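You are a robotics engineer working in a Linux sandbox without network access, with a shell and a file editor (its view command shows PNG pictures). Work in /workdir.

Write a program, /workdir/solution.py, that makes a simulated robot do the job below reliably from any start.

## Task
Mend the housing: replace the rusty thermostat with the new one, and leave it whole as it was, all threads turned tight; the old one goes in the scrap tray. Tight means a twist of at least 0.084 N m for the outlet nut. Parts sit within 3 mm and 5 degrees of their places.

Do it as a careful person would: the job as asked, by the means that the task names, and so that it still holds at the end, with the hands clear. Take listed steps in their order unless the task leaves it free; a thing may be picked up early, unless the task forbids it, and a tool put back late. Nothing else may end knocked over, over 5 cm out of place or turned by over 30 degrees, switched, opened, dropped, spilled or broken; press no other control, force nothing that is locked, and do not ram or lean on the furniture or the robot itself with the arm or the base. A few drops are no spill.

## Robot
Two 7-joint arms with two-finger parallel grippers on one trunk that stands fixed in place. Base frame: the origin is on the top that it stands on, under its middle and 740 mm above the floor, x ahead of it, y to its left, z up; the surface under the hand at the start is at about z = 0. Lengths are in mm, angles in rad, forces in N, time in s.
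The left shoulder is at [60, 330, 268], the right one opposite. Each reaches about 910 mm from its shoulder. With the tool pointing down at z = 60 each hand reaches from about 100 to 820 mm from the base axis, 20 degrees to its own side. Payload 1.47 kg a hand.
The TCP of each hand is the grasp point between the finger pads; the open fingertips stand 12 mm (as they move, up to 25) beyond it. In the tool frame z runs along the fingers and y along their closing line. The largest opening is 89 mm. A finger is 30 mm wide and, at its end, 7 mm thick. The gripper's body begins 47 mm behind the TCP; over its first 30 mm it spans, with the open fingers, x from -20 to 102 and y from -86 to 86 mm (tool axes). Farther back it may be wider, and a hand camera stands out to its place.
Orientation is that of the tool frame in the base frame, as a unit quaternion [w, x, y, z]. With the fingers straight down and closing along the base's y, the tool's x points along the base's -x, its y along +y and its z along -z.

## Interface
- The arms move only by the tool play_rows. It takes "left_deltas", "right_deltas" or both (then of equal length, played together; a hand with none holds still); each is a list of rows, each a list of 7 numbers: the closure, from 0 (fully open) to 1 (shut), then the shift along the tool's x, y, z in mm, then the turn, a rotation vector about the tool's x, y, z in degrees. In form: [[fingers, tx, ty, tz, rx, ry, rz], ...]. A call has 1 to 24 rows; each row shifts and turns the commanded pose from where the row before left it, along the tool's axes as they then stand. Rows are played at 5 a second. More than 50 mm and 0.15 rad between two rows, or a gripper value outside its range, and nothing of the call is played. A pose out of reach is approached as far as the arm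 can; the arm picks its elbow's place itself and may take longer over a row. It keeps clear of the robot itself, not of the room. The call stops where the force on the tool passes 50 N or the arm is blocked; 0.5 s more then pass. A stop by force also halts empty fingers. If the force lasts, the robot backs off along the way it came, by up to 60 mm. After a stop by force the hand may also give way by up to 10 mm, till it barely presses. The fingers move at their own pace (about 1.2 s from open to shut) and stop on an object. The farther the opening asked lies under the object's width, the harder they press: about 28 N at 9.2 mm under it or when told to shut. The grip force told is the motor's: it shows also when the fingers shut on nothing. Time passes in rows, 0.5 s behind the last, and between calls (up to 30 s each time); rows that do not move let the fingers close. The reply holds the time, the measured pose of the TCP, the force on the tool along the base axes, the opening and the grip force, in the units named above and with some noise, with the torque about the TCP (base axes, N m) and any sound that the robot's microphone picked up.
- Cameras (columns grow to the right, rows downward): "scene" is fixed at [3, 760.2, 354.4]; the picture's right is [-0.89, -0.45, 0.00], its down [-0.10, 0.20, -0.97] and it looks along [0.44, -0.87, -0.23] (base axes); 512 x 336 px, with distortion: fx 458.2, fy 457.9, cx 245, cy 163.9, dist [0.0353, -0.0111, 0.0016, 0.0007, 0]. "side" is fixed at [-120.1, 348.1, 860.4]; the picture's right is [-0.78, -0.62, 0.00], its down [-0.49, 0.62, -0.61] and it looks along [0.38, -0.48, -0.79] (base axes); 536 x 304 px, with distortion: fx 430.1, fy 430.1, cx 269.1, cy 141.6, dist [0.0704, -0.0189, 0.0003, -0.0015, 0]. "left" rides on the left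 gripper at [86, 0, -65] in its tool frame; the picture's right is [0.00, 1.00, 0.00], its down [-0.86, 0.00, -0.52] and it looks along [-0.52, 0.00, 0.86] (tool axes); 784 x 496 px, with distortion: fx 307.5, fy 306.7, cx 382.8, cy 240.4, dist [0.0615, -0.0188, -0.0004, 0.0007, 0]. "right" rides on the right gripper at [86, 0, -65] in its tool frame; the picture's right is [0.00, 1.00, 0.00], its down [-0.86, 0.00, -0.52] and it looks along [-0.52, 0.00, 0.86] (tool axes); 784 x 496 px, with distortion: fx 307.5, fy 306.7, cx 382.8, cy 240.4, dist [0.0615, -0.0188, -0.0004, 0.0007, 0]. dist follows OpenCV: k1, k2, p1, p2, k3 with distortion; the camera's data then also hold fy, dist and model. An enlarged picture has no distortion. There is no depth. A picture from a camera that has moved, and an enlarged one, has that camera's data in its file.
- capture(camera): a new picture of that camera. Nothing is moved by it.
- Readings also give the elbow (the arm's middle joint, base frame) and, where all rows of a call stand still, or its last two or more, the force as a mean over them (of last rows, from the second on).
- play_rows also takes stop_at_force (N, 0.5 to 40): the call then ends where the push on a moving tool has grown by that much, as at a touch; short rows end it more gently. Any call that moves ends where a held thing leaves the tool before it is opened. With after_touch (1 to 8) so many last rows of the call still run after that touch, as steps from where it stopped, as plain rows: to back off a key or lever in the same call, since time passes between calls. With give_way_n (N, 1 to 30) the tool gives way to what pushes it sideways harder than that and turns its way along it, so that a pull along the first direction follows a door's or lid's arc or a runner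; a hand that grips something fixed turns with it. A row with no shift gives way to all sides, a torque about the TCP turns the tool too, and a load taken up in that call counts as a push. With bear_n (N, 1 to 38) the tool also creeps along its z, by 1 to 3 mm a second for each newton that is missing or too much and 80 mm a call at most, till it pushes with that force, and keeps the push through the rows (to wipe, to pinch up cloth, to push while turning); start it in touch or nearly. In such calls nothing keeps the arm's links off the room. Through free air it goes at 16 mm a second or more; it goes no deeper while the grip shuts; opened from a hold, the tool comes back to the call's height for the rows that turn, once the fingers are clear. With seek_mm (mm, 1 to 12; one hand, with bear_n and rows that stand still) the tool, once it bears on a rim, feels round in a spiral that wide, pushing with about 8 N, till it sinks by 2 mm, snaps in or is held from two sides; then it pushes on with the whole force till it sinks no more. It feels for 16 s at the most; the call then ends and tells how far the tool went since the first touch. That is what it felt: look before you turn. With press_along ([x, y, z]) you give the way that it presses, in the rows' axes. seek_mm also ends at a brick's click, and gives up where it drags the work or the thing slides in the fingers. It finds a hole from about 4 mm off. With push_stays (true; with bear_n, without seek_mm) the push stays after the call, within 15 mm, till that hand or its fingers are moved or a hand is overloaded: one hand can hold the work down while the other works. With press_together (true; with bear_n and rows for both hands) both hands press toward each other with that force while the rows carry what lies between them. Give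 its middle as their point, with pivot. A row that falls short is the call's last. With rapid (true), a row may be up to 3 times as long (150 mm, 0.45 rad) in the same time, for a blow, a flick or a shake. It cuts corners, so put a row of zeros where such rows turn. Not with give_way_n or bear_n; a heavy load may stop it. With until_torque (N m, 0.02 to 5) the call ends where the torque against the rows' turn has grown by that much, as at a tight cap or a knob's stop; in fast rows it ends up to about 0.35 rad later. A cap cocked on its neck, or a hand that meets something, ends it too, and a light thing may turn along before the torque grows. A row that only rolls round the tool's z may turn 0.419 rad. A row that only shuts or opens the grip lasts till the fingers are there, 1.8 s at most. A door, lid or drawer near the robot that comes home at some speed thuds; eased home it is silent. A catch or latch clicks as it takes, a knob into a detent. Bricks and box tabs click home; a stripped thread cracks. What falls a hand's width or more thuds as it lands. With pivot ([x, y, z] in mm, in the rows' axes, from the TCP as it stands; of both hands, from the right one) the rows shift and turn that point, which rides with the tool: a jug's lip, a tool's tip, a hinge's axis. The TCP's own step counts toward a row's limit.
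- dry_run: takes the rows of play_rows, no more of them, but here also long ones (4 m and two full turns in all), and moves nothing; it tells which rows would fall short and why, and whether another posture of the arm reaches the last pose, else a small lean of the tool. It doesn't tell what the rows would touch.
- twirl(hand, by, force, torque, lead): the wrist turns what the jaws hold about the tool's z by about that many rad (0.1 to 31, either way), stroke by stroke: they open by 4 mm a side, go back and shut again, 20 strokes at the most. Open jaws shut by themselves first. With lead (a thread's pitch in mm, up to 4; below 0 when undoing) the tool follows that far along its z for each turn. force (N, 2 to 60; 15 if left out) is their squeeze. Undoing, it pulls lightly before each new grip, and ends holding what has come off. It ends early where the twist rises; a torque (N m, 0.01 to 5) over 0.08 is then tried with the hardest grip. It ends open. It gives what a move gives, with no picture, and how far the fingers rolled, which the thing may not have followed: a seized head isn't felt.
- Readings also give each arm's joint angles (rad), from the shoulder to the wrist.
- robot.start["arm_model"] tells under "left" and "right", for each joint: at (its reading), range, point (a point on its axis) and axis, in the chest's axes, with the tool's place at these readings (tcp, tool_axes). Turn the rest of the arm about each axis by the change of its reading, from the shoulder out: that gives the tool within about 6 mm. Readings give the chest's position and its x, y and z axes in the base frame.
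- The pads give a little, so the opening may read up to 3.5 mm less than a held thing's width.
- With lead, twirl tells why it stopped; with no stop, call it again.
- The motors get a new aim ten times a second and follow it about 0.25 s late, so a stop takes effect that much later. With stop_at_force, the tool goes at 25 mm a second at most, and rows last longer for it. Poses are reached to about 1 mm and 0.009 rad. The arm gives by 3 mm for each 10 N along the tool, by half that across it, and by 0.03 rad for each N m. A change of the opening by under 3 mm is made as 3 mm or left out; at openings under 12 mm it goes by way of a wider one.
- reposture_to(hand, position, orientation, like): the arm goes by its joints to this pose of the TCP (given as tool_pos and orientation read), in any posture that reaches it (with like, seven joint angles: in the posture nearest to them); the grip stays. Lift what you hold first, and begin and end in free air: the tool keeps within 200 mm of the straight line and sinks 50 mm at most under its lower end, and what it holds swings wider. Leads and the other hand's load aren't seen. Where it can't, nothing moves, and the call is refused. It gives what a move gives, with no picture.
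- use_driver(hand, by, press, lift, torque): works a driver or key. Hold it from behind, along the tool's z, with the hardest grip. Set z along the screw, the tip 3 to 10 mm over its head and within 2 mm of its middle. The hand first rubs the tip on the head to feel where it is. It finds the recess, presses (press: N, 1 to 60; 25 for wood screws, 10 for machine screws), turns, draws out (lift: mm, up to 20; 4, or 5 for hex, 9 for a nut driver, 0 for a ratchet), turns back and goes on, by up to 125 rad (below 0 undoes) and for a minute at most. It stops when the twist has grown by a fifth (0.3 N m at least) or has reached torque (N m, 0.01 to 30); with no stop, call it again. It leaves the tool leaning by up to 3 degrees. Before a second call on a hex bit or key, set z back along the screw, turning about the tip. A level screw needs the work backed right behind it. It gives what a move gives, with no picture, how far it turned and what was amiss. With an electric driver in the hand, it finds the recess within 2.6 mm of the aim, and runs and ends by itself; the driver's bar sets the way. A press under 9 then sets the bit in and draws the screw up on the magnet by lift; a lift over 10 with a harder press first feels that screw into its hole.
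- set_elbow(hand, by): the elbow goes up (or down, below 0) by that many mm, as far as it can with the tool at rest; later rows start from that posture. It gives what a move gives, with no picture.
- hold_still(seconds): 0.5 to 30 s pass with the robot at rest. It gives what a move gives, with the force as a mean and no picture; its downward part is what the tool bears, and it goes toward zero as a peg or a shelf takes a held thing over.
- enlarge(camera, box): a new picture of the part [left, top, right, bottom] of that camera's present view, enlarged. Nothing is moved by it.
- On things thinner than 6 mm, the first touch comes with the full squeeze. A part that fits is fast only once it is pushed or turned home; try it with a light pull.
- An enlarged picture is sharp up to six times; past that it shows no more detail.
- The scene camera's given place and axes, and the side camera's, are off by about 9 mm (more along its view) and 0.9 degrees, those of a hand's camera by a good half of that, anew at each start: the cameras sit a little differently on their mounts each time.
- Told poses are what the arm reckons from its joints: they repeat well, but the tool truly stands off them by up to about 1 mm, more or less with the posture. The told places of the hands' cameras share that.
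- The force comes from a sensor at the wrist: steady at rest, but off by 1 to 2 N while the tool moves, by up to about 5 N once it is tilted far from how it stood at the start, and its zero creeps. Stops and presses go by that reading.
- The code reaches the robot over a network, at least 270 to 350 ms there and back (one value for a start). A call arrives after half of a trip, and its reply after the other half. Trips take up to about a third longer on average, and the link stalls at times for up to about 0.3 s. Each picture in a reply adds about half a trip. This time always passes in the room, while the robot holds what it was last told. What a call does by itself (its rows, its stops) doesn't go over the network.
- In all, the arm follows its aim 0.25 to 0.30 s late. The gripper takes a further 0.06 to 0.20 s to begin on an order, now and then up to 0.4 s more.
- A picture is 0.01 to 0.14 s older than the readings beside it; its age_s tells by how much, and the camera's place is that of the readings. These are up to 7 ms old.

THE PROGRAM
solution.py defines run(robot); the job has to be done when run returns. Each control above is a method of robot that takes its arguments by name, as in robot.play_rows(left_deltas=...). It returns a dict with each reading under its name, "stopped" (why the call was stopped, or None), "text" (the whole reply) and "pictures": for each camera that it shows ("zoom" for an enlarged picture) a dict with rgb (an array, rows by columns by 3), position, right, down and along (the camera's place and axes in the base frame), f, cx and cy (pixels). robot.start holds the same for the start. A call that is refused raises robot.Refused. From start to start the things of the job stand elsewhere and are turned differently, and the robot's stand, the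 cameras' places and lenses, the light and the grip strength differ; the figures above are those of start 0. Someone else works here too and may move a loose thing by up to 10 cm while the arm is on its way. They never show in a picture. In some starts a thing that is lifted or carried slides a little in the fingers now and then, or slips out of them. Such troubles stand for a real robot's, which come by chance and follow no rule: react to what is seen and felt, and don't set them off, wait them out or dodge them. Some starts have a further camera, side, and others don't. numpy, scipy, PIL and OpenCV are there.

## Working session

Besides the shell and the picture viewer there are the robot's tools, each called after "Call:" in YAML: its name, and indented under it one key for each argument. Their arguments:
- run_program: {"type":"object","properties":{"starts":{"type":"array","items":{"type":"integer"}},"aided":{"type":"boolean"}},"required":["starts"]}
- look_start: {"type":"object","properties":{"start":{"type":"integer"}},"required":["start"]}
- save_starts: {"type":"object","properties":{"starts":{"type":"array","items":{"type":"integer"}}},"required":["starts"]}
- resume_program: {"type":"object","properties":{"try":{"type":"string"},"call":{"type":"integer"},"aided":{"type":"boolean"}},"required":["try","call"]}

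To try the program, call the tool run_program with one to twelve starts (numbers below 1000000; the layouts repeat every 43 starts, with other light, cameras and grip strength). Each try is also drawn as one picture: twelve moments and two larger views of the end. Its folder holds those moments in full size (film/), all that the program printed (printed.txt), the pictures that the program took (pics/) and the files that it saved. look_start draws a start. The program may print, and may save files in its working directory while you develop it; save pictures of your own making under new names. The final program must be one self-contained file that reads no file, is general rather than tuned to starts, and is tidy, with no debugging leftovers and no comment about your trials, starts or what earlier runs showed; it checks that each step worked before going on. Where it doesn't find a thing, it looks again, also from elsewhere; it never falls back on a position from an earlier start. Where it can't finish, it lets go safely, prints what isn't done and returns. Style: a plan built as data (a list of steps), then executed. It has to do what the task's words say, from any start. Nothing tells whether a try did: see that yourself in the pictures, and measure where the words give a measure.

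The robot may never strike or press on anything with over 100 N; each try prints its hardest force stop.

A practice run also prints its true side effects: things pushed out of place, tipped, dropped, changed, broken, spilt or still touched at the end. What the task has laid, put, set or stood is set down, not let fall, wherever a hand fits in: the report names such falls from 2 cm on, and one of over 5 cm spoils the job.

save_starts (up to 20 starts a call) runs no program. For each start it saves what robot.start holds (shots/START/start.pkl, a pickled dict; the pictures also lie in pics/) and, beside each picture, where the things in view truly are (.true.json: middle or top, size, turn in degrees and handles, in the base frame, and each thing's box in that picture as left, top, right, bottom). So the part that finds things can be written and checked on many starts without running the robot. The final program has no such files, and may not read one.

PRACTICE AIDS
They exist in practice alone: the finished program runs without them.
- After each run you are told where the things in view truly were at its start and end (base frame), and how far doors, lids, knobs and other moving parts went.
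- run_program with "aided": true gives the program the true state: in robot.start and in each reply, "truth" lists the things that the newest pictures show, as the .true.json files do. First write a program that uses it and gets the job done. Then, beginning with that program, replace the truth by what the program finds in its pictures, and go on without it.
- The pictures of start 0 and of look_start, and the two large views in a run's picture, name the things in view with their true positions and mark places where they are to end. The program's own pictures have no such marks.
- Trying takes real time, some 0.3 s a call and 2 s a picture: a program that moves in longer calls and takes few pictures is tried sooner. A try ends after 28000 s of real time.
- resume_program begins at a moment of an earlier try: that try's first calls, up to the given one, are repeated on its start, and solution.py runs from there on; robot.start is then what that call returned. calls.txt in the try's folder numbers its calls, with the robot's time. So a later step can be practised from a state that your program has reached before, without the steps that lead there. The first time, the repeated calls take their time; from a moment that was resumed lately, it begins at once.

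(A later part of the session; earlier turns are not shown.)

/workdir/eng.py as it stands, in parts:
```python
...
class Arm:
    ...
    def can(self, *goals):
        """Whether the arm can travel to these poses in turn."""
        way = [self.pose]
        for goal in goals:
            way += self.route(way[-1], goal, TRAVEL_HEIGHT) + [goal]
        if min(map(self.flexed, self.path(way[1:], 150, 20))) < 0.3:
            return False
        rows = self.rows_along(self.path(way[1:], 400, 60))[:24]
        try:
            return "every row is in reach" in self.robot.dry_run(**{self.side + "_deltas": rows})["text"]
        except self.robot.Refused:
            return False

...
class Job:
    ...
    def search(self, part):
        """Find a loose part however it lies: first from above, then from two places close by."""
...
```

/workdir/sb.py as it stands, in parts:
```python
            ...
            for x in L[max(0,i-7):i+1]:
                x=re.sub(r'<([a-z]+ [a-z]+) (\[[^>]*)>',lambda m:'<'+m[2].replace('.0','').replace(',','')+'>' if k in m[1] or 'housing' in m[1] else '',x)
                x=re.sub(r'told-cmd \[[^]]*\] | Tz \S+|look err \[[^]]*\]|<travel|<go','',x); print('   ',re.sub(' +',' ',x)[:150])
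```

Call:
run_program:
  starts: [130,131,134,137,140,142,153,156,158,176,178,186]
  aided: true

```text
start 130: the program ran to its end; ended at 908 s after 371 calls; force stops 0; side effects: none; picture: runs/041_start130/film.png
truly, at the start (base frame, mm): new thermostat middle [273.0, 81.0, 21.0], turned -163.0 degrees; outlet gasket middle [450.0, 18.0, 64.0], turned 0.0 degrees; water outlet middle [450.0, 46.0, 102.0], turned 0.0 degrees; outlet nut middle [401.0, 30.0, 90.0], turned 0.0 degrees; outlet nut middle [499.0, 30.0, 90.0], turned 0.0 degrees; scrap tray top [770.0, 60.0, 4.0], turned 0.0 degrees; thermostat leaflet middle [367.0, 336.0, 133.0], turned 4.0 degrees; thermostat housing middle [450.0, 26.0, 49.0], turned 0.0 degrees; spares board middle [160.0, 40.0, 17.0], turned 0.0 degrees
truly, at the end (base frame, mm): new thermostat middle [449.0, 26.0, 56.0], turned 174.0 degrees; outlet gasket middle [448.0, 15.0, 64.0], turned -6.0 degrees; water outlet middle [451.0, 42.0, 101.0], turned -6.0 degrees; outlet nut middle [401.0, 32.0, 90.0], turned -140.0 degrees; outlet nut middle [498.0, 21.0, 90.0], turned -29.0 degrees; rusty thermostat middle [745.0, 35.0, 25.0], turned 28.0 degrees; scrap tray top [770.0, 60.0, 4.0], turned 0.0 degrees; thermostat housing middle [449.0, 22.0, 49.0], turned -6.0 degrees; thermostat leaflet middle [367.0, 336.0, 133.0], turned 4.0 degrees; spares board middle [160.0, 40.0, 17.0], turned 0.0 degrees; scrap tray middle [770.0, 60.0, 15.0], turned 0.0 degrees
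setback (take off the first nut): the first nut has slipped out of the fingers
setback (take off the gasket): the gasket has slipped out of the fingers
END 907.6 371 pics 86 cpu 66.988103628

start 131: the program ran to its end; ended at 1655 s after 249 calls; force stops 0; side effects: stat outlet on the floor; picture: runs/041_start131/film.png
truly, at the start (base frame, mm): new thermostat middle [338.0, -23.0, 21.0], turned 39.0 degrees; outlet gasket middle [500.0, 18.0, 64.0], turned 0.0 degrees; water outlet middle [500.0, 46.0, 102.0], turned 0.0 degrees; outlet nut middle [451.0, 30.0, 90.0], turned 0.0 degrees; outlet nut middle [549.0, 30.0, 90.0], turned 0.0 degrees; scrap tray top [820.0, 60.0, 4.0], turned 0.0 degrees; thermostat housing middle [500.0, 26.0, 49.0], turned 0.0 degrees; thermostat leaflet middle [564.0, 279.0, 133.0], turned 1.0 degrees; spares board middle [210.0, 40.0, 17.0], turned 0.0 degrees
truly, at the end (base frame, mm): new thermostat middle [338.0, -23.0, 21.0], turned 39.0 degrees; outlet gasket middle [501.0, 18.0, 64.0], turned -1.0 degrees; water outlet middle [839.0, 279.0, -714.0], turned -50.0 degrees; outlet nut middle [371.0, 105.0, 5.0], turned -135.0 degrees; outlet nut middle [605.0, -81.0, 5.0], turned 164.0 degrees; rusty thermostat middle [500.0, 30.0, 56.0], turned 0.0 degrees; scrap tray top [820.0, 60.0, 4.0], turned 0.0 degrees; thermostat housing middle [501.0, 26.0, 49.0], turned 0.0 degrees; thermostat leaflet middle [564.0, 279.0, 133.0], turned 1.0 degrees
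setback (take off the outlet): the outlet is nowhere to be seen
setback (take off the outlet): the outlet is nowhere to be seen
setback (take off the outlet): the outlet is nowhere to be seen
STOPPED HERE 249
END 1654.4 249 pics 84 cpu 1046.117986473

start 134: the program ran to its end; ended at 687 s after 274 calls; force stops 0; side effects: none; picture: runs/041_start134/film.png
truly, at the start (base frame, mm): new thermostat middle [197.0, 202.0, 21.0], turned -133.0 degrees; outlet gasket middle [218.0, 50.0, 64.0], turned -90.0 degrees; water outlet middle [246.0, 50.0, 102.0], turned -90.0 degrees; outlet nut middle [230.0, 99.0, 90.0], turned -90.0 degrees; outlet nut middle [230.0, 1.0, 90.0], turned -90.0 degrees; scrap tray top [260.0, -270.0, 4.0], turned -90.0 degrees; thermostat leaflet middle [516.0, -18.0, 133.0], turned -83.0 degrees; spares board middle [240.0, 340.0, 17.0], turned -90.0 degrees; scrap tray middle [260.0, -270.0, 15.0], turned -90.0 degrees; thermostat housing middle [226.0, 50.0, 49.0], turned -90.0 degrees
truly, at the end (base frame, mm): new thermostat middle [122.0, 188.0, 21.0], turned -135.0 degrees; outlet gasket middle [195.0, -121.0, 2.0], turned 89.0 degrees; water outlet middle [321.0, -92.0, 37.0], turned 30.0 degrees; outlet nut middle [314.0, 174.0, 5.0], turned 151.0 degrees; outlet nut middle [284.0, 241.0, 5.0], turned 163.0 degrees; rusty thermostat middle [248.0, -257.0, 25.0], turned -72.0 degrees; scrap tray top [260.0, -270.0, 4.0], turned -90.0 degrees; thermostat housing middle [226.0, 50.0, 49.0], turned -90.0 degrees; spares board middle [240.0, 340.0, 17.0], turned -90.0 degrees
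setback (seat the new thermostat): the left arm fell short of its goal
setback (seat the new thermostat): the left arm fell short of its goal
setback (seat the new thermostat): the left arm fell short of its goal
NOT DONE: seat the new thermostat; put the gasket back; put the outlet back; screw on the first nut; screw on the second
END 686.5 274 pics 63 cpu 87.274034771

start 137: the program ran to its end; ended at 1025 s after 340 calls; force stops 0; side effects: stat gasket on the floor; picture: runs/041_start137/film.png
truly, at the start (base frame, mm): new thermostat middle [250.0, 198.0, 21.0], turned 170.0 degrees; outlet gasket middle [218.0, 50.0, 64.0], turned -90.0 degrees; water outlet middle [246.0, 50.0, 102.0], turned -90.0 degrees; outlet nut middle [230.0, 99.0, 90.0], turned -90.0 degrees; outlet nut middle [230.0, 1.0, 90.0], turned -90.0 degrees; scrap tray top [260.0, -270.0, 4.0], turned -90.0 degrees; thermostat leaflet middle [499.0, 1.0, 133.0], turned -89.0 degrees; spares board middle [240.0, 340.0, 17.0], turned -90.0 degrees; thermostat housing middle [226.0, 50.0, 49.0], turned -90.0 degrees; scrap tray middle [260.0, -270.0, 15.0], turned -90.0 degrees
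truly, at the end (base frame, mm): new thermostat middle [231.0, 50.0, 56.0], turned 90.0 degrees; outlet gasket middle [27.0, -515.0, -738.0], turned 139.0 degrees; water outlet middle [341.0, -122.0, 37.0], turned 23.0 degrees; outlet nut middle [330.0, 145.0, 5.0], turned 167.0 degrees; outlet nut middle [329.0, 249.0, 5.0], turned 179.0 degrees; rusty thermostat middle [244.0, -254.0, 25.0], turned -72.0 degrees; scrap tray top [260.0, -270.0, 4.0], turned -90.0 degrees; thermostat housing middle [227.0, 50.0, 49.0], turned -90.0 degrees; spares board middle [240.0, 340.0, 17.0], turned -90.0 degrees; thermostat leaflet middle [499.0, 1.0, 133.0], turned -89.0 degrees
setback (put the gasket back): the gasket is nowhere to be seen
setback (put the gasket back): the gasket is nowhere to be seen
setback (put the gasket back): the gasket is nowhere to be seen
NOT DONE: put the gasket back; put the outlet back; screw on the first nut; screw on the second nut; check that the firs
END 1025.2 340 pics 92 cpu 254.56818741

start 140: the program ran to its end; ended at 653 s after 269 calls; force stops 0; side effects: none; picture: runs/041_start140/film.png
truly, at the start (base frame, mm): new thermostat middle [225.0, 202.0, 21.0], turned -11.0 degrees; outlet gasket middle [218.0, 50.0, 64.0], turned -90.0 degrees; water outlet middle [246.0, 50.0, 102.0], turned -90.0 degrees; outlet nut middle [230.0, 99.0, 90.0], turned -90.0 degrees; outlet nut middle [230.0, 1.0, 90.0], turned -90.0 degrees; scrap tray top [260.0, -270.0, 4.0], turned -90.0 degrees; thermostat leaflet middle [487.0, 62.0, 133.0], turned -86.0 degrees; scrap tray middle [260.0, -270.0, 15.0], turned -90.0 degrees; thermostat housing middle [226.0, 50.0, 49.0], turned -90.0 degrees; spares board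 middle [240.0, 340.0, 17.0], turned -90.0 degrees
truly, at the end (base frame, mm): new thermostat middle [230.0, 52.0, 72.0], turned -76.0 degrees; outlet gasket middle [124.0, -159.0, 2.0], turned 60.0 degrees; water outlet middle [303.0, -97.0, 37.0], turned 30.0 degrees; outlet nut middle [310.0, 158.0, 5.0], turned -179.0 degrees; outlet nut middle [365.0, 359.0, 5.0], turned 90.0 degrees; rusty thermostat middle [245.0, -255.0, 25.0], turned -72.0 degrees; scrap tray top [260.0, -270.0, 4.0], turned -90.0 degrees; thermostat housing middle [226.0, 50.0, 49.0], turned -90.0 degrees; thermostat leaflet middle [487.0, 62.0, 133.0], turned -86.0 degrees; spares board middle [240.0, 340.0, 17.0], turned -90.0 degrees; scrap tray middle [260.0, -270.0, 15.0], turned -90.0 degrees
setback (put the gasket back): the left arm fell short of its goal
setback (put the gasket back): the left arm fell short of its goal
setback (take the hand away): the left arm fell short of its goal
NOT DONE: put the gasket back; put the outlet back; screw on the first nut; screw on the second nut; check that the firs
END 652.8 269 pics 56 cpu 59.532897985

start 142: the program ran to its end; ended at 1210 s after 570 calls; force stops 0; side effects: stat outlet is still touched; picture: runs/041_start142/film.png
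truly, at the start (base frame, mm): new thermostat middle [313.0, 187.0, 21.0], turned 141.0 degrees; outlet gasket middle [218.0, 50.0, 64.0], turned -90.0 degrees; water outlet middle [246.0, 50.0, 102.0], turned -90.0 degrees; outlet nut middle [230.0, 99.0, 90.0], turned -90.0 degrees; outlet nut middle [230.0, 1.0, 90.0], turned -90.0 degrees; scrap tray top [260.0, -270.0, 4.0], turned -90.0 degrees; thermostat leaflet middle [536.0, 73.0, 133.0], turned -94.0 degrees; thermostat housing middle [226.0, 50.0, 49.0], turned -90.0 degrees; spares board middle [240.0, 340.0, 17.0], turned -90.0 degrees; scrap tray middle [260.0, -270.0, 15.0], turned -90.0 degrees
truly, at the end (base frame, mm): new thermostat middle [230.0, 50.0, 56.0], turned 91.0 degrees; outlet gasket middle [218.0, 50.0, 64.0], turned -89.0 degrees; water outlet middle [-54.0, -153.0, 304.0], turned 71.0 degrees; outlet nut middle [364.0, 110.0, 5.0], turned 149.0 degrees; outlet nut middle [370.0, 31.0, 5.0], turned 13.0 degrees; rusty thermostat middle [257.0, -260.0, 25.0], turned -47.0 degrees; scrap tray top [260.0, -270.0, 4.0], turned -90.0 degrees
setback (take the hand away): the left arm fell short of its goal
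setback (take the hand away): the left arm fell short of its goal
setback (take the hand away): the left arm fell short of its goal
NOT DONE: put the outlet back; screw on the first nut; screw on the second nut; check that the first nut is still tight
END 1209.5 570 pics 96 cpu 206.526978192

start 153: the program ran to its end; ended at 1190 s after 458 calls; force stops 0; side effects: none; picture: runs/041_start153/film.png
truly, at the start (base frame, mm): new thermostat middle [295.0, 139.0, 21.0], turned 92.0 degrees; outlet gasket middle [450.0, 18.0, 64.0], turned 0.0 degrees; water outlet middle [450.0, 46.0, 102.0], turned 0.0 degrees; outlet nut middle [401.0, 30.0, 90.0], turned 0.0 degrees; outlet nut middle [499.0, 30.0, 90.0], turned 0.0 degrees; scrap tray top [770.0, 60.0, 4.0], turned 0.0 degrees; thermostat leaflet middle [496.0, 339.0, 133.0], turned 3.0 degrees; thermostat housing middle [450.0, 26.0, 49.0], turned 0.0 degrees; spares board middle [160.0, 40.0, 17.0], turned 0.0 degrees
truly, at the end (base frame, mm): new thermostat middle [452.0, 30.0, 56.0], turned -5.0 degrees; outlet gasket middle [451.0, 18.0, 64.0], turned -3.0 degrees; water outlet middle [452.0, 46.0, 101.0], turned -4.0 degrees; outlet nut middle [402.0, 33.0, 90.0], turned 16.0 degrees; outlet nut middle [500.0, 27.0, 90.0], turned 22.0 degrees; scrap tray top [769.0, 60.0, 4.0], turned 0.0 degrees; thermostat housing middle [451.0, 26.0, 49.0], turned -4.0 degrees; spares board middle [160.0, 40.0, 17.0], turned 0.0 degrees; thermostat leaflet middle [496.0, 339.0, 133.0], turned 3.0 degrees; scrap tray middle [769.0, 60.0, 15.0], turned 0.0 degrees
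setback (put the rusty thermostat in the scrap tray): the rusty thermostat has slipped out of the fingers
setback (put the rusty thermostat in the scrap tray): the rusty thermostat is not where it was
setback (put the outlet back): the outlet has slipped out of the fingers
END 1189.6 458 pics 105 cpu 153.645501272

start 156: the program ran to its end; ended at 1179 s after 483 calls; force stops 0; side effects: none; picture: runs/041_start156/film.png
truly, at the start (base frame, mm): new thermostat middle [270.0, 205.0, 21.0], turned -133.0 degrees; outlet gasket middle [450.0, 18.0, 64.0], turned 0.0 degrees; water outlet middle [450.0, 46.0, 102.0], turned 0.0 degrees; outlet nut middle [401.0, 30.0, 90.0], turned 0.0 degrees; outlet nut middle [499.0, 30.0, 90.0], turned 0.0 degrees; scrap tray top [770.0, 60.0, 4.0], turned 0.0 degrees; thermostat leaflet middle [564.0, 273.0, 133.0], turned -7.0 degrees; thermostat housing middle [450.0, 26.0, 49.0], turned 0.0 degrees; spares board middle [160.0, 40.0, 17.0], turned 0.0 degrees
truly, at the end (base frame, mm): new thermostat middle [449.0, 29.0, 56.0], turned -179.0 degrees; outlet gasket middle [449.0, 17.0, 64.0], turned -179.0 degrees; water outlet middle [449.0, 45.0, 101.0], turned 1.0 degrees; outlet nut middle [400.0, 28.0, 90.0], turned -21.0 degrees; outlet nut middle [498.0, 30.0, 90.0], turned 28.0 degrees; rusty thermostat middle [745.0, 34.0, 25.0], turned 28.0 degrees; scrap tray top [770.0, 60.0, 4.0], turned 0.0 degrees; thermostat housing middle [449.0, 25.0, 49.0], turned 1.0 degrees; thermostat leaflet middle [564.0, 273.0, 133.0], turned -7.0 degrees; spares board middle [160.0, 40.0, 17.0], turned 0.0 degrees; scrap tray middle [770.0, 60.0, 15.0], turned 0.0 degrees
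setback (take off the first nut): the first nut has slipped out of the fingers
setback (take off the second nut): the second nut has slipped out of the fingers
setback (put the gasket back): the gasket has slipped out of the fingers
setback (screw on the second nut): the second nut has slipped out of the fingers
END 1178.9 483 pics 115 cpu 152.88650596

start 158: the program ran to its end; ended at 1270 s after 497 calls; force stops 0; side effects: none; picture: runs/041_start158/film.png
truly, at the start (base frame, mm): new thermostat middle [391.0, 212.0, 21.0], turned 77.0 degrees; outlet gasket middle [218.0, 50.0, 64.0], turned -90.0 degrees; water outlet middle [246.0, 50.0, 102.0], turned -90.0 degrees; outlet nut middle [230.0, 99.0, 90.0], turned -90.0 degrees; outlet nut middle [230.0, 1.0, 90.0], turned -90.0 degrees; scrap tray top [260.0, -270.0, 4.0], turned -90.0 degrees; thermostat leaflet middle [539.0, 2.0, 133.0], turned -91.0 degrees; thermostat housing middle [226.0, 50.0, 49.0], turned -90.0 degrees; spares board middle [240.0, 340.0, 17.0], turned -90.0 degrees; scrap tray middle [260.0, -270.0, 15.0], turned -90.0 degrees
truly, at the end (base frame, mm): new thermostat middle [231.0, 50.0, 56.0], turned 89.0 degrees; outlet gasket middle [219.0, 51.0, 64.0], turned -91.0 degrees; water outlet middle [247.0, 49.0, 101.0], turned -91.0 degrees; outlet nut middle [232.0, 99.0, 90.0], turned -65.0 degrees; outlet nut middle [230.0, 1.0, 90.0], turned 8.0 degrees; rusty thermostat middle [246.0, -254.0, 25.0], turned -72.0 degrees; scrap tray top [260.0, -270.0, 4.0], turned -90.0 degrees; thermostat housing middle [227.0, 50.0, 49.0], turned -91.0 degrees; spares board middle [240.0, 340.0, 17.0], turned -90.0 degrees; thermostat leaflet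 middle [539.0, 2.0, 133.0], turned -91.0 degrees; scrap tray middle [260.0, -270.0, 15.0], turned -90.0 degrees
SLIDE new thermostat [ 0.3   0.31 -3.92] [ 0.41 -0.22  0.3 ]
setback (put the gasket back): the gasket is not where it was
setback (put the outlet back): the outlet has slipped out of the fingers
SLIDE outlet [-0.27  1.66 -0.4 ] [0.75 2.24 2.14]
END 1269.8 497 pics 113 cpu 175.173685826

start 176: the program ran to its end; ended at 1260 s after 492 calls; force stops 0; side effects: none; picture: runs/041_start176/film.png
truly, at the start (base frame, mm): new thermostat middle [416.0, 122.0, 21.0], turned -110.0 degrees; outlet gasket middle [550.0, 18.0, 64.0], turned 0.0 degrees; water outlet middle [550.0, 46.0, 102.0], turned 0.0 degrees; outlet nut middle [501.0, 30.0, 90.0], turned 0.0 degrees; outlet nut middle [599.0, 30.0, 90.0], turned 0.0 degrees; scrap tray top [870.0, 60.0, 4.0], turned 0.0 degrees; thermostat leaflet middle [431.0, 312.0, 133.0], turned -8.0 degrees; thermostat housing middle [550.0, 26.0, 49.0], turned 0.0 degrees; spares board middle [260.0, 40.0, 17.0], turned 0.0 degrees
truly, at the end (base frame, mm): new thermostat middle [549.0, 29.0, 56.0], turned -179.0 degrees; outlet gasket middle [549.0, 18.0, 64.0], turned -1.0 degrees; water outlet middle [550.0, 45.0, 101.0], turned -1.0 degrees; outlet nut middle [500.0, 30.0, 90.0], turned -25.0 degrees; outlet nut middle [598.0, 29.0, 90.0], turned -144.0 degrees; rusty thermostat middle [836.0, 28.0, 25.0], turned 25.0 degrees; scrap tray top [870.0, 60.0, 4.0], turned 0.0 degrees; thermostat housing middle [549.0, 25.0, 49.0], turned -1.0 degrees; thermostat leaflet middle [431.0, 312.0, 133.0], turned -8.0 degrees; spares board middle [260.0, 40.0, 17.0], turned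 0.0 degrees; scrap tray middle [870.0, 60.0, 15.0], turned 0.0 degrees
SLIDE new thermostat [-0.06  2.07  1.72] [ 0.92  1.82 -0.35]
setback (put the outlet back): the right arm was stopped: stopped in row 4 (right hand): the held thing left the tool; t
setback (put the outlet back): the outlet has slipped out of the fingers
setback (screw on the second nut): the second nut has slipped out of the fingers
END 1260.3 492 pics 107 cpu 150.394989568

start 178: the program ran to its end; ended at 836 s after 291 calls; force stops 1, the hardest at 50 N; side effects: none; picture: runs/041_start178/film.png
truly, at the start (base frame, mm): new thermostat middle [330.0, 166.0, 21.0], turned 21.0 degrees; outlet gasket middle [218.0, 50.0, 64.0], turned -90.0 degrees; water outlet middle [246.0, 50.0, 102.0], turned -90.0 degrees; outlet nut middle [230.0, 99.0, 90.0], turned -90.0 degrees; outlet nut middle [230.0, 1.0, 90.0], turned -90.0 degrees; scrap tray top [260.0, -270.0, 4.0], turned -90.0 degrees; thermostat leaflet middle [528.0, 77.0, 133.0], turned -86.0 degrees; spares board middle [240.0, 340.0, 17.0], turned -90.0 degrees; thermostat housing middle [226.0, 50.0, 49.0], turned -90.0 degrees; scrap tray middle [260.0, -270.0, 15.0], turned -90.0 degrees
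truly, at the end (base frame, mm): new thermostat middle [330.0, 166.0, 21.0], turned 21.0 degrees; outlet gasket middle [219.0, 50.0, 64.0], turned -89.0 degrees; water outlet middle [247.0, 50.0, 102.0], turned -89.0 degrees; outlet nut middle [240.0, 200.0, 5.0], turned 118.0 degrees; outlet nut middle [370.0, 46.0, 5.0], turned 83.0 degrees; scrap tray top [260.0, -270.0, 4.0], turned -90.0 degrees; thermostat housing middle [227.0, 50.0, 49.0], turned -90.0 degrees; thermostat leaflet middle [485.0, 88.0, 133.0], turned -79.0 degrees; spares board middle [240.0, 340.0, 17.0], turned -90.0 degrees; scrap tray middle [260.0, -270.0, 15.0], turned -90.0 degrees
setback (take off the second nut): the second nut is not where it was
setback (take off the second nut): something is in the way of the second nut
setback (take the hand away): the left arm fell short of its goal
NOT DONE: take off the second nut; take off the outlet; take off the gasket; put the rusty thermostat in the scrap tray;
END 836.2 291 pics 58 cpu 173.085564271

start 186: the program ran to its end; ended at 1132 s after 467 calls; force stops 0; side effects: stat old was dropped, not set down; picture: runs/041_start186/film.png
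truly, at the start (base frame, mm): new thermostat middle [358.0, 129.0, 21.0], turned 87.0 degrees; outlet gasket middle [218.0, 50.0, 64.0], turned -90.0 degrees; water outlet middle [246.0, 50.0, 102.0], turned -90.0 degrees; outlet nut middle [230.0, 99.0, 90.0], turned -90.0 degrees; outlet nut middle [230.0, 1.0, 90.0], turned -90.0 degrees; scrap tray top [260.0, -270.0, 4.0], turned -90.0 degrees; thermostat leaflet middle [531.0, 143.0, 133.0], turned -86.0 degrees; scrap tray middle [260.0, -270.0, 15.0], turned -90.0 degrees; thermostat housing middle [226.0, 50.0, 49.0], turned -90.0 degrees; spares board middle [240.0, 340.0, 17.0], turned -90.0 degrees
truly, at the end (base frame, mm): new thermostat middle [229.0, 50.0, 56.0], turned 90.0 degrees; outlet gasket middle [218.0, 50.0, 64.0], turned -91.0 degrees; water outlet middle [246.0, 50.0, 101.0], turned -91.0 degrees; outlet nut middle [230.0, 99.0, 90.0], turned -56.0 degrees; outlet nut middle [229.0, 1.0, 90.0], turned -116.0 degrees; rusty thermostat middle [231.0, -42.0, 21.0], turned -87.0 degrees; scrap tray top [260.0, -270.0, 4.0], turned -90.0 degrees; thermostat housing middle [226.0, 50.0, 49.0], turned -91.0 degrees; thermostat leaflet middle [531.0, 143.0, 133.0], turned -86.0 degrees; spares board middle [240.0, 340.0, 17.0], turned -90.0 degrees; scrap tray middle [260.0, -270.0, 15.0], turned -90.0 degrees
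setback (put the gasket back): the hand has no room at the gasket
setback (put the gasket back): the gasket has slipped out of the fingers
setback (screw on the first nut): the first nut has slipped out of the fingers
setback (screw on the first nut): the hand has no room at the first nut
END 1132.2 467 pics 110 cpu 124.613756534
```

```bash
cd /workdir && for s in 131 134 137 140 142 178 186; do echo "## $s"; grep -n "^setback\|TESTDROP\|NOT DONE\|Error" runs/041_start$s/log.txt | cut -c1-150 | awk '{k=$0; sub(/^[0-9]+:/,"",k); if (k!=p) print; p=k}'; done
```

```text
## 131
241:TESTDROP outlet [500.0 -150.0 95.0 y105.0 t0.0]
242:setback (take off the outlet): the outlet has slipped out of the fingers
387:setback (take off the outlet): the outlet is nowhere to be seen
## 134
257:TESTDROP gasket [175.0 -120.1 45.0 y90.5 t0.0]
258:setback (take off the gasket): the gasket has slipped out of the fingers
329:setback (seat the new thermostat): the fingers have not got the new thermostat
357:setback (seat the new thermostat): the left arm fell short of its goal
519:NOT DONE: seat the new thermostat; put the gasket back; put the outlet back; screw on the first nut; screw on the second nut; check that the first
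## 137
233:TESTDROP outlet [320.0 -105.0 45.0 y29.8 t0.0]
234:setback (take off the outlet): the outlet has slipped out of the fingers
273:TESTDROP gasket [170.4 -114.5 122.0 y112.5 t0.0]
274:setback (take off the gasket): the gasket has slipped out of the fingers
372:setback (put the gasket back): the hand has no room at the gasket
396:setback (put the gasket back): the fingers have not got the gasket
450:TESTDROP gasket [250.2 -64.0 321.0 y103.3 t0.7]
451:setback (put the gasket back): the gasket has slipped out of the fingers
528:setback (put the gasket back): the gasket is nowhere to be seen
745:NOT DONE: put the gasket back; put the outlet back; screw on the first nut; screw on the second nut; check that the first nut is still tight
## 140
289:TESTDROP rusty thermostat [240.4 -140.5 122.0 y100.9 t0.0]
290:setback (put the rusty thermostat in the scrap tray): the rusty thermostat has slipped out of the fingers
357:TESTDROP new thermostat [231.4 50.5 116.2 y89.4 t0.2]
358:setback (seat the new thermostat): the new thermostat has slipped out of the fingers
385:TESTDROP gasket [232.1 21.3 122.0 y-106.4 t0.1]
386:setback (put the gasket back): the gasket has slipped out of the fingers
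435:setback (put the gasket back): the left arm was stopped: stopped in row 5 (left hand): the arm was blocked (arm near the other arm); the commanded
442:setback (put the gasket back): the left arm fell short of its goal
480:setback (take the hand away): the left arm fell short of its goal
488:NOT DONE: put the gasket back; put the outlet back; screw on the first nut; screw on the second nut; check that the first nut is still tight
## 142
126:TESTDROP first nut [365.0 109.9 -0.4 y148.6 t0.0]
180:TESTDROP second nut [277.4 4.0 148.0 y78.6 t0.1]
181:setback (take off the second nut): the second nut has slipped out of the fingers
214:setback (take off the second nut): the hand can't get at the second nut
256:setback (take off the second nut): the fingers met something on the way to the second nut
529:TESTDROP rusty thermostat [244.9 -255.3 99.0 y107.5 t0.0]
530:setback (put the rusty thermostat in the scrap tray): the rusty thermostat has slipped out of the fingers
647:TESTDROP outlet [238.2 40.8 122.1 y-80.9 t0.0]
648:setback (put the outlet back): the outlet has slipped out of the fingers
742:setback (put the outlet back): something is in the way of the outlet
829:setback (take the hand away): the left arm fell short of its goal
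963:NOT DONE: put the outlet back; screw on the first nut; screw on the second nut; check that the first nut is still tight
## 178
127:TESTDROP first nut [240.0 200.0 6.0 y118.4 t0.0]
180:TESTDROP second nut [291.8 13.8 148.0 y61.3 t0.0]
181:setback (take off the second nut): the second nut has slipped out of the fingers
273:setback (take off the second nut): something is in the way of the second nut
278:setback (take off the second nut): the left arm fell short of its goal
424:setback (take off the second nut): the left arm was stopped: stopped in row 24 (left hand): the force on the tool passed its limit at 50 N (the re
425:setback (take off the second nut): the left arm fell short of its goal
468:setback (take off the second nut): the second nut is not where it was
561:setback (take off the second nut): something is in the way of the second nut
566:setback (take the hand away): the left arm fell short of its goal
587:NOT DONE: take off the second nut; take off the outlet; take off the gasket; put the rusty thermostat in the scrap tray; seat the new thermostat; 
## 186
125:TESTDROP first nut [265.0 195.0 8.5 y120.6 t0.0]
126:setback (take off the first nut): the first nut has slipped out of the fingers
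333:TESTDROP rusty thermostat [237.0 -85.3 122.0 y97.5 t0.0]
334:setback (put the rusty thermostat in the scrap tray): the rusty thermostat has slipped out of the fingers
401:setback (put the gasket back): the hand has no room at the gasket
427:TESTDROP gasket [360.0 224.9 122.2 y91.3 t0.0]
428:setback (put the gasket back): the gasket has slipped out of the fingers
563:TESTDROP first nut [238.9 119.9 148.0 y-41.0 t0.1]
564:setback (screw on the first nut): the first nut has slipped out of the fingers
601:setback (screw on the first nut): the hand has no room at the first nut
```

```bash
cd /workdir && cat > ctx.sh <<'E'
# usage: sh ctx.sh run start from to truth-regex
sed -n "$3,$4p" runs/$1_start$2/log.txt | K="$5" python3 -c "
import sys,re,os
for x in sys.stdin:
    x=x.rstrip()
    if ' fit ' in x[:16] and not os.environ.get('FIT') or 'every row is in reach' in x: continue
    x=re.sub(r'<([a-z]+ [a-z]+) (\[[^>]*)>',lambda m:'<'+m[2].replace('.0','').replace(',','')+'>' if re.search(os.environ['K'],m[1]) else '',x)
    x=re.sub(r'told-cmd \[[^]]*\] | Tz \S+|err \[[^]]*\]|<travel|<go','',x); print(re.sub(' +',' ',x)[:200])"
E
L=$(grep -n "fell short" runs/041_start134/log.txt | head -1 | cut -d: -f1); sh ctx.sh 041 134 $((L-25)) $((L+30)) "new th"
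```

```text
 460.4 #173 l move<locate<recover [231.4 49.6 205.0 y47.2 t0.0] F [0.4, -0.4, 0.2] w 12.0 q3,7 -36 -56
 461.9 #174 set_elbow {'hand': 'left', 'by': 150} -> {'tool_pos': [231.2, 49.7, 205.8], 'elbow': [53.0, 422.1, 550.9], 'wrist_torque': [0.05, -0.03, 0.0], 'gripper_width': 12.0} left hand out of reach
 #175 look <[122 188 21] -135 0> 
 465.5 #176 l move<search<stand_up [198.5 201.3 205.0 y47.3 t0.0] F [0.1, -0.9, -0.1] w 60.0 q3,7 -17 -73
 466.7 #177 set_elbow {'hand': 'left', 'by': 150} -> {'tool_pos': [197.5, 201.6, 204.5], 'elbow': [-55.1, 545.0, 439.1], 'wrist_torque': [0.11, 0.03, 0.0], 'gripper_width': 60.0} left hand out of reac
 #178 look <[122 188 21] -135 0> 
 474.9 #179 l move<locate<grasp [129.2 174.7 205.0 y47.2 t0.1] F [0.5, -0.3, 0.0] w 30.0 q3,7 -0 -66
 #180 look <[122 188 21] -135 0> 
 483.3 #182 l move<grasp<put_on [122.4 187.2 151.3 y-136.5 t0.0] F [0.6, -0.3, 0.2] w 30.0 q3,7 34 76
 484.9 #183 set_elbow {'hand': 'left', 'by': 150} -> {'tool_pos': [122.4, 187.7, 151.5], 'elbow': [-99.0, 553.0, 383.1], 'wrist_torque': [0.11, 0.02, 0.0], 'gripper_width': 30.0} left hand out of reac
 488.1 #184 l feel<grasp<put_on [122.4 187.2 101.3 y-136.5 t0.0] F [0.2, -0.6, 0.2] w 30.0 q3,7 -52 149
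 #185 look <[122 188 21] -135 0> 
 489.8 #186 l feel<close_on<grasp<put_on [123.3 188.5 93.9 y-135.0 t0.0] F [0.3, -0.4, -0.5] w 30.0 q3,7 -58 155
setback (seat the new thermostat): the left arm fell short of its goal
 493.1 #188 l grip<free_hand<recover [123.8 186.7 75.5 y-134.8 t0.3] F [-0.2, -0.4, 0.1] w 42.0 q3,7 -72 160
 497.2 #189 l feel<free_hand<recover [123.9 186.7 135.5 y-134.8 t0.3] F [0.2, -0.4, -0.4] w 42.0 q3,7 -45 156
 499.4 #190 l move<locate<recover [231.5 49.7 205.0 y-134.8 t0.0] F [0.2, 0.1, 0.2] w 42.0 q3,7 -59 149
 501.7 #191 set_elbow {'hand': 'left', 'by': 150} -> {'tool_pos': [230.3, 49.6, 206.2], 'elbow': [17.0, 403.9, 553.0], 'wrist_torque': [0.05, 0.05, -0.01], 'gripper_width': 42.0}
 #192 look <[122 188 21] -135 0> 
 505.3 #193 l move<search<stand_up [128.1 174.2 205.0 y-134.7 t0.1] F [0.1, -0.4, 0.0] w 60.0 q3,7 3 108
 #194 look <[122 188 21] -135 0> 
 513.1 #195 l move<locate<grasp [130.6 175.3 205.0 y-134.7 t0.1] F [0.2, -0.5, -0.1] w 30.0 q3,7 3 108
 #196 look <[122 188 21] -135 0> 
 516.2 #197 l move<grasp<put_on [123.9 188.6 151.3 y-134.9 t0.0] F [0.1, -0.6, 0.1] w 30.0 q3,7 3 108
 519.3 #198 l feel<grasp<put_on [123.9 188.6 101.3 y-134.9 t0.0] F [0.2, 0.3, 0.2] w 30.0 q3,7 -51 150
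 #199 look <[122 188 21] -135 0> 
 521.1 #200 l feel<close_on<grasp<put_on [123.5 188.4 93.4 y-135.1 t0.0] F [-0.3, -0.3, 0.0] w 30.0 q3,7 -59 154
setback (seat the new thermostat): the left arm fell short of its goal
 524.4 #202 l grip<free_hand<recover [124.5 186.7 75.9 y-135.3 t0.4] F [0.7, -0.6, 0.6] w 42.0 q3,7 -72 160
 528.5 #203 l feel<free_hand<recover [124.7 186.6 135.9 y-135.3 t0.4] F [-0.1, -0.4, -0.4] w 42.0 q3,7 -45 155
 530.7 #204 l move<locate<recover [231.5 50.0 205.0 y-135.3 t0.0] F [-0.4, -0.4, 0.1] w 42.0 q3,7 -59 149
 532.9 #205 set_elbow {'hand': 'left', 'by': 150} -> {'tool_pos': [229.1, 50.7, 206.3], 'elbow': [23.9, 409.0, 553.0], 'wrist_torque': [0.04, 0.01, -0.01], 'gripper_width': 42.0}
```

```bash
cd /workdir && sh ctx.sh 041 131 236 262 "water"; echo; sh ctx.sh 041 140 355 452 "gasket|new th"
```

```text
 358.0 #110 r feel<lift<peel_off [500.5 37.8 166.0 y90.0 t0.1] F [0.4, 0.2, -1.7] w 31.9 q3,7 -5 129
 363.9 #112 r move<set_down<put_away [492.2 -152.0 156.1 y-165.0 t0.1] F [0.4, 0.2, 0.3] w 0.0 q3,7 -2 7 heard: thud, thud
 365.0 #113 r move<set_down<put_away [492.2 -152.0 156.1 y-165.0 t0.1] F [0.4, 0.3, 0.4] w 0.0 q3,7 -2 7
TESTDROP outlet [500.0 -150.0 95.0 y105.0 t0.0]
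setback (take off the outlet): the outlet has slipped out of the fingers
 366.5 #114 r grip<free_hand<recover [492.2 -152.0 156.1 y-165.0 t0.1] F [0.4, 0.3, 0.2] w 12.0 q3,7 -2 7
 369.3 #115 r feel<free_hand<recover [492.3 -152.1 190.0 y-165.0 t0.1] F [0.5, 0.2, 0.3] w 12.0 q3,7 -2 7
 371.6 #116 r move<locate<recover [500.3 29.5 205.0 y-165.0 t0.0] F [0.4, 0.3, 0.5] w 12.0 q3,7 6 26
 #117 look <[839 279 -714] -50 141> 
 375.6 #118 r move<search<stand_up [500.0 -149.9 205.0 y-165.1 t0.0] F [0.5, 0.4, 0.2] w 60.5 q3,7 -0 8
 #119 look <[839 279 -714] -50 141> 
 378.0 #120 r move<search<stand_up [500.0 -150.0 300.0 y-157.8 t0.0] F [0.5, 0.2, 0.0] w 60.5 q3,7 0 -0
 #121 look <[839 279 -714] -50 141> 
 388.8 #122 r move<search<stand_up [500.3 29.4 340.0 y109.3 t0.0] F [0.1, 0.4, 0.3] w 60.5 q3,7 -1 110
 #123 look <[839 279 -714] -50 141> 

 488.0 #188 l move<insert<put_on [231.4 49.6 172.2 y90.8 t0.3] F [-0.4, 0.0, 0.1] w 0.0 q3,7 4 -32
 489.1 #189 l move<insert<put_on [231.4 49.6 172.2 y90.8 t0.3] F [-0.3, -0.1, 0.1] w 0.0 q3,7 4 -32
TESTDROP new thermostat [231.4 50.5 116.2 y89.4 t0.2]
setback (seat the new thermostat): the new thermostat has slipped out of the fingers
 490.6 #190 l grip<free_hand<recover [231.4 49.6 172.2 y90.8 t0.3] F [-0.3, 0.0, 0.1] w 12.1 q3,7 4 -32
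 491.7 #191 l move<locate<recover [231.4 50.5 205.0 y90.8 t0.1] F [-0.2, -0.3, -0.1] w 12.1 q3,7 4 -32
 #192 look <[230 52 72] -76 58> <[170 -118 2] 105 0> 
done: seat the new thermostat
=== STEP 10 put the gasket back after call 192 t 491.7 cpu 37
 495.2 #193 l move<locate<grasp [160.1 -120.4 205.0 y90.9 t0.0] F [-0.6, 0.2, 0.0] w 32.8 q3,7 18 -12
 #194 look <[230 52 72] -76 58> <[170 -118 2] 105 0> 
 499.5 #195 l move<grasp<put_on [210.2 -107.7 117.0 y14.3 t0.0] F [-0.4, -0.1, -0.1] w 32.8 q3,7 16 -93
 502.4 #196 l feel<grasp<put_on [210.2 -107.7 67.0 y14.3 t0.0] F [-0.2, 0.0, 0.5] w 32.8 q3,7 12 -91
 #197 look <[230 52 72] -76 58> <[170 -118 2] 105 0> 
 504.1 #198 l feel<close_on<grasp<put_on [209.2 -107.4 59.6 y14.2 t0.1] F [-0.5, 0.1, 0.1] w 32.8 q3,7 12 -91
 507.3 #199 l feel<close_on<grasp<put_on [209.2 -107.4 24.1 y14.2 t0.1] F [-0.6, 0.7, 0.6] w 32.8 q3,7 11 -90 stopped in row 10 (left hand): the force on the tool changed by as much as was asked; the 
 508.4 #200 l move<close_on<grasp<put_on [209.2 -107.4 23.1 y14.2 t0.1] F [-0.8, 1.0, 2.4] w 32.8 q3,7 11 -89
 510.1 #201 l grip<close_on<grasp<put_on [209.2 -107.4 23.1 y14.2 t0.1] F [-0.8, 0.7, 2.8] w 23.9 q3,7 11 -89
 #202 look <[230 52 72] -76 58> <[170 -118 2] 105 0> 
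 512.4 #203 l feel<lift<put_on [209.2 -107.3 38.1 y14.2 t0.1] F [-0.6, 0.2, -0.5] w 23.9 q3,7 12 -90
 520.5 #205 l move<insert<put_on [182.7 36.0 146.3 y163.8 t0.1] F [-0.5, 0.0, -0.1] w 0.0 q3,7 20 43
 521.5 #206 l move<insert<put_on [182.7 36.0 146.3 y163.8 t0.1] F [-0.5, 0.1, -0.1] w 0.0 q3,7 20 43
TESTDROP gasket [232.1 21.3 122.0 y-106.4 t0.1]
setback (put the gasket back): the gasket has slipped out of the fingers
 523.0 #207 l grip<free_hand<recover [182.7 36.0 146.3 y163.8 t0.1] F [-0.6, 0.1, 0.0] w 12.1 q3,7 20 43
 526.1 #208 l feel<free_hand<recover [182.8 36.0 190.0 y163.8 t0.1] F [-0.8, 0.1, -0.1] w 12.1 q3,7 19 42
 527.9 #209 l move<locate<recover [231.6 50.4 205.0 y163.8 t0.0] F [-0.7, 0.1, 0.2] w 12.1 q3,7 14 36
 #210 look <[230 52 72] -76 58> <[219 -4 52] -127 56> 
 531.0 #211 l move<search<stand_up [232.1 21.3 205.0 y163.8 t0.0] F [-0.4, 0.4, 0.1] w 59.9 q3,7 16 39
 #212 look <[230 52 72] -76 58> <[219 -4 52] -127 56> 
 538.9 #213 l move<close_views<search [190.0 31.8 206.2 y-180.0 t0.0] F [-0.6, 0.2, 0.2] w 59.9 q3,7 21 57
 540.1 #214 set_elbow {'hand': 'left', 'by': 150} -> {'tool_pos': [189.6, 31.4, 206.8], 'elbow': [-26.0, 385.9, 547.2], 'wrist_torque': [-0.03, -0.07, 0.0], 'gripper_width': 59.9} left hand out of rea
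 #215 look <[230 52 72] -76 58> <[219 -4 52] -127 56> 
 544.3 #216 l feel<close_views<search<stand_up<grasp [189.9 -38.2 206.1 y-180.0 t0.0] F [-0.7, 0.4, -0.1] w 59.9 q3,7 27 64
 #217 look <[230 52 72] -76 58> <[219 -4 52] -127 56> 
 dry 6 left hand would fall short: row 2, 3, 4, 5, 6 (row 2: the arm would meet the other arm; short by 7.0 mm and 0.227 rad; another posture of the arm reac
 565.7 #222 l move<turn_over<stand_up [168.1 -41.6 154.5 y-37.9 t118.1] F [-0.3, -0.1, 0.8] w 38.0 q3,7 41 -103
 568.6 #223 l feel<turn_over<stand_up [168.1 -41.7 104.5 y-37.9 t118.1] F [-0.4, 0.2, 0.4] w 38.0 q3,7 40 -103
 #224 look <[230 52 72] -76 58> <[219 -4 52] -127 56> 
 570.3 #225 l feel<close_on<turn_over<stand_up<grasp [170.7 -37.6 99.6 y-37.8 t118.7] F [-0.3, -0.1, 0.4] w 38.0 q3,7 40 -103
 573.2 #226 l feel<close_on<turn_over<stand_up<grasp [187.9 -15.5 75.4 y-37.8 t118.7] F [-0.4, 0.0, 0.3] w 38.0 q3,7 40 -105
 574.9 #227 l grip<close_on<turn_over<stand_up<grasp [187.9 -15.5 75.4 y-37.8 t118.7] F [-0.3, 0.0, 0.2] w 23.9 q3,7 40 -105
 577.2 #228 l feel<lift<turn_over<stand_up [187.9 -15.5 100.4 y-37.8 t118.7] F [-0.4, 0.2, 0.0] w 23.9 q3,7 41 -105
 585.1 #230 l move<set_down<turn_over [164.7 -180.7 121.5 y150.1 t8.0] F [-0.6, -0.2, 0.2] w 23.9 q3,7 20 48
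 588.0 #231 l feel<set_down<turn_over [164.6 -180.7 71.5 y150.1 t8.0] F [-0.6, 0.0, 0.2] w 23.9 q3,7 19 49
 #232 look <[230 52 72] -76 58> <[127 -160 63] 61 20> 
 589.6 #233 l move<set_down<turn_over<stand_up<grasp [164.9 -180.5 68.6 y150.1 t7.6] F [-0.5, 0.0, 0.3] w 23.9 q3,7 19 49
 592.1 #234 l feel<set_down<turn_over<stand_up<grasp [164.9 -180.6 40.6 y150.1 t7.6] F [-0.5, 0.2, -0.1] w 23.9 q3,7 19 49
 594.8 #235 l feel<set_down<turn_over<stand_up<grasp [164.9 -180.6 26.7 y150.1 t7.6] F [-0.4, 0.2, 0.8] w 23.9 q3,7 18 50 stopped in row 9 (left hand): the force on the tool changed by as much as was 
 596.2 #236 l grip<back_off<let_go<set_down<turn_over [164.9 -180.6 26.7 y150.1 t7.6] F [-0.5, 0.0, 0.3] w 38.0 q3,7 18 50
 597.8 #237 l move<back_off<let_go<set_down<turn_over [165.0 -180.3 71.7 y150.1 t7.6] F [-0.6, 0.1, 0.1] w 38.0 q3,7 19 49
 599.5 #238 l move<search<stand_up [155.2 -176.8 203.2 y149.9 t5.9] F [-2.2, -0.5, 1.2] w 59.9 q3,7 22 49 left hand out of reach, approached as far as the arm can: row 5 (row 5: the arm would meet the
setback (put the gasket back): the left arm was stopped: stopped in row 5 (left hand): the arm was blocked (arm near the other arm); the commanded pose is now the measured one
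 601.0 #239 l grip<free_hand<recover [155.2 -176.8 203.2 y149.9 t5.9] F [-0.4, 0.1, 0.1] w 72.0 q3,7 22 49 stops so far: 1
 603.4 #240 l move<locate<recover [231.5 50.5 205.0 y149.8 t0.1] F [-0.4, -0.1, 0.3] w 72.0 q3,7 11 24 stops so far: 1
 #241 look <[230 52 72] -76 58> <[124 -159 2] 60 0> 
setback (put the gasket back): the left arm fell short of its goal
 608.6 #243 l grip<free_hand<recover [131.9 -140.2 204.6 y150.4 t0.3] F [-0.3, -0.1, 0.2] w 72.0 q3,7 29 53 stops so far: 1
 610.9 #244 l move<locate<recover [231.8 50.3 205.0 y150.4 t0.0] F [-0.4, 0.0, 0.2] w 72.0 q3,7 10 25 stops so far: 1
 #245 look <[230 52 72] -76 58> <[124 -159 2] 60 0> 
setback (put the gasket back): the left arm fell short of its goal
 615.8 #247 l grip<free_hand<recover [127.9 -139.9 205.3 y150.3 t0.3] F [-0.3, 0.2, 0.2] w 72.0 q3,7 29 53 stops so far: 1
 618.1 #248 l move<locate<recover [231.3 50.3 205.0 y150.3 t0.1] F [-0.4, -0.2, 0.4] w 72.0 q3,7 11 24 stops so far: 1
 #249 look <[230 52 72] -76 58> <[124 -159 2] 60 0> 
```

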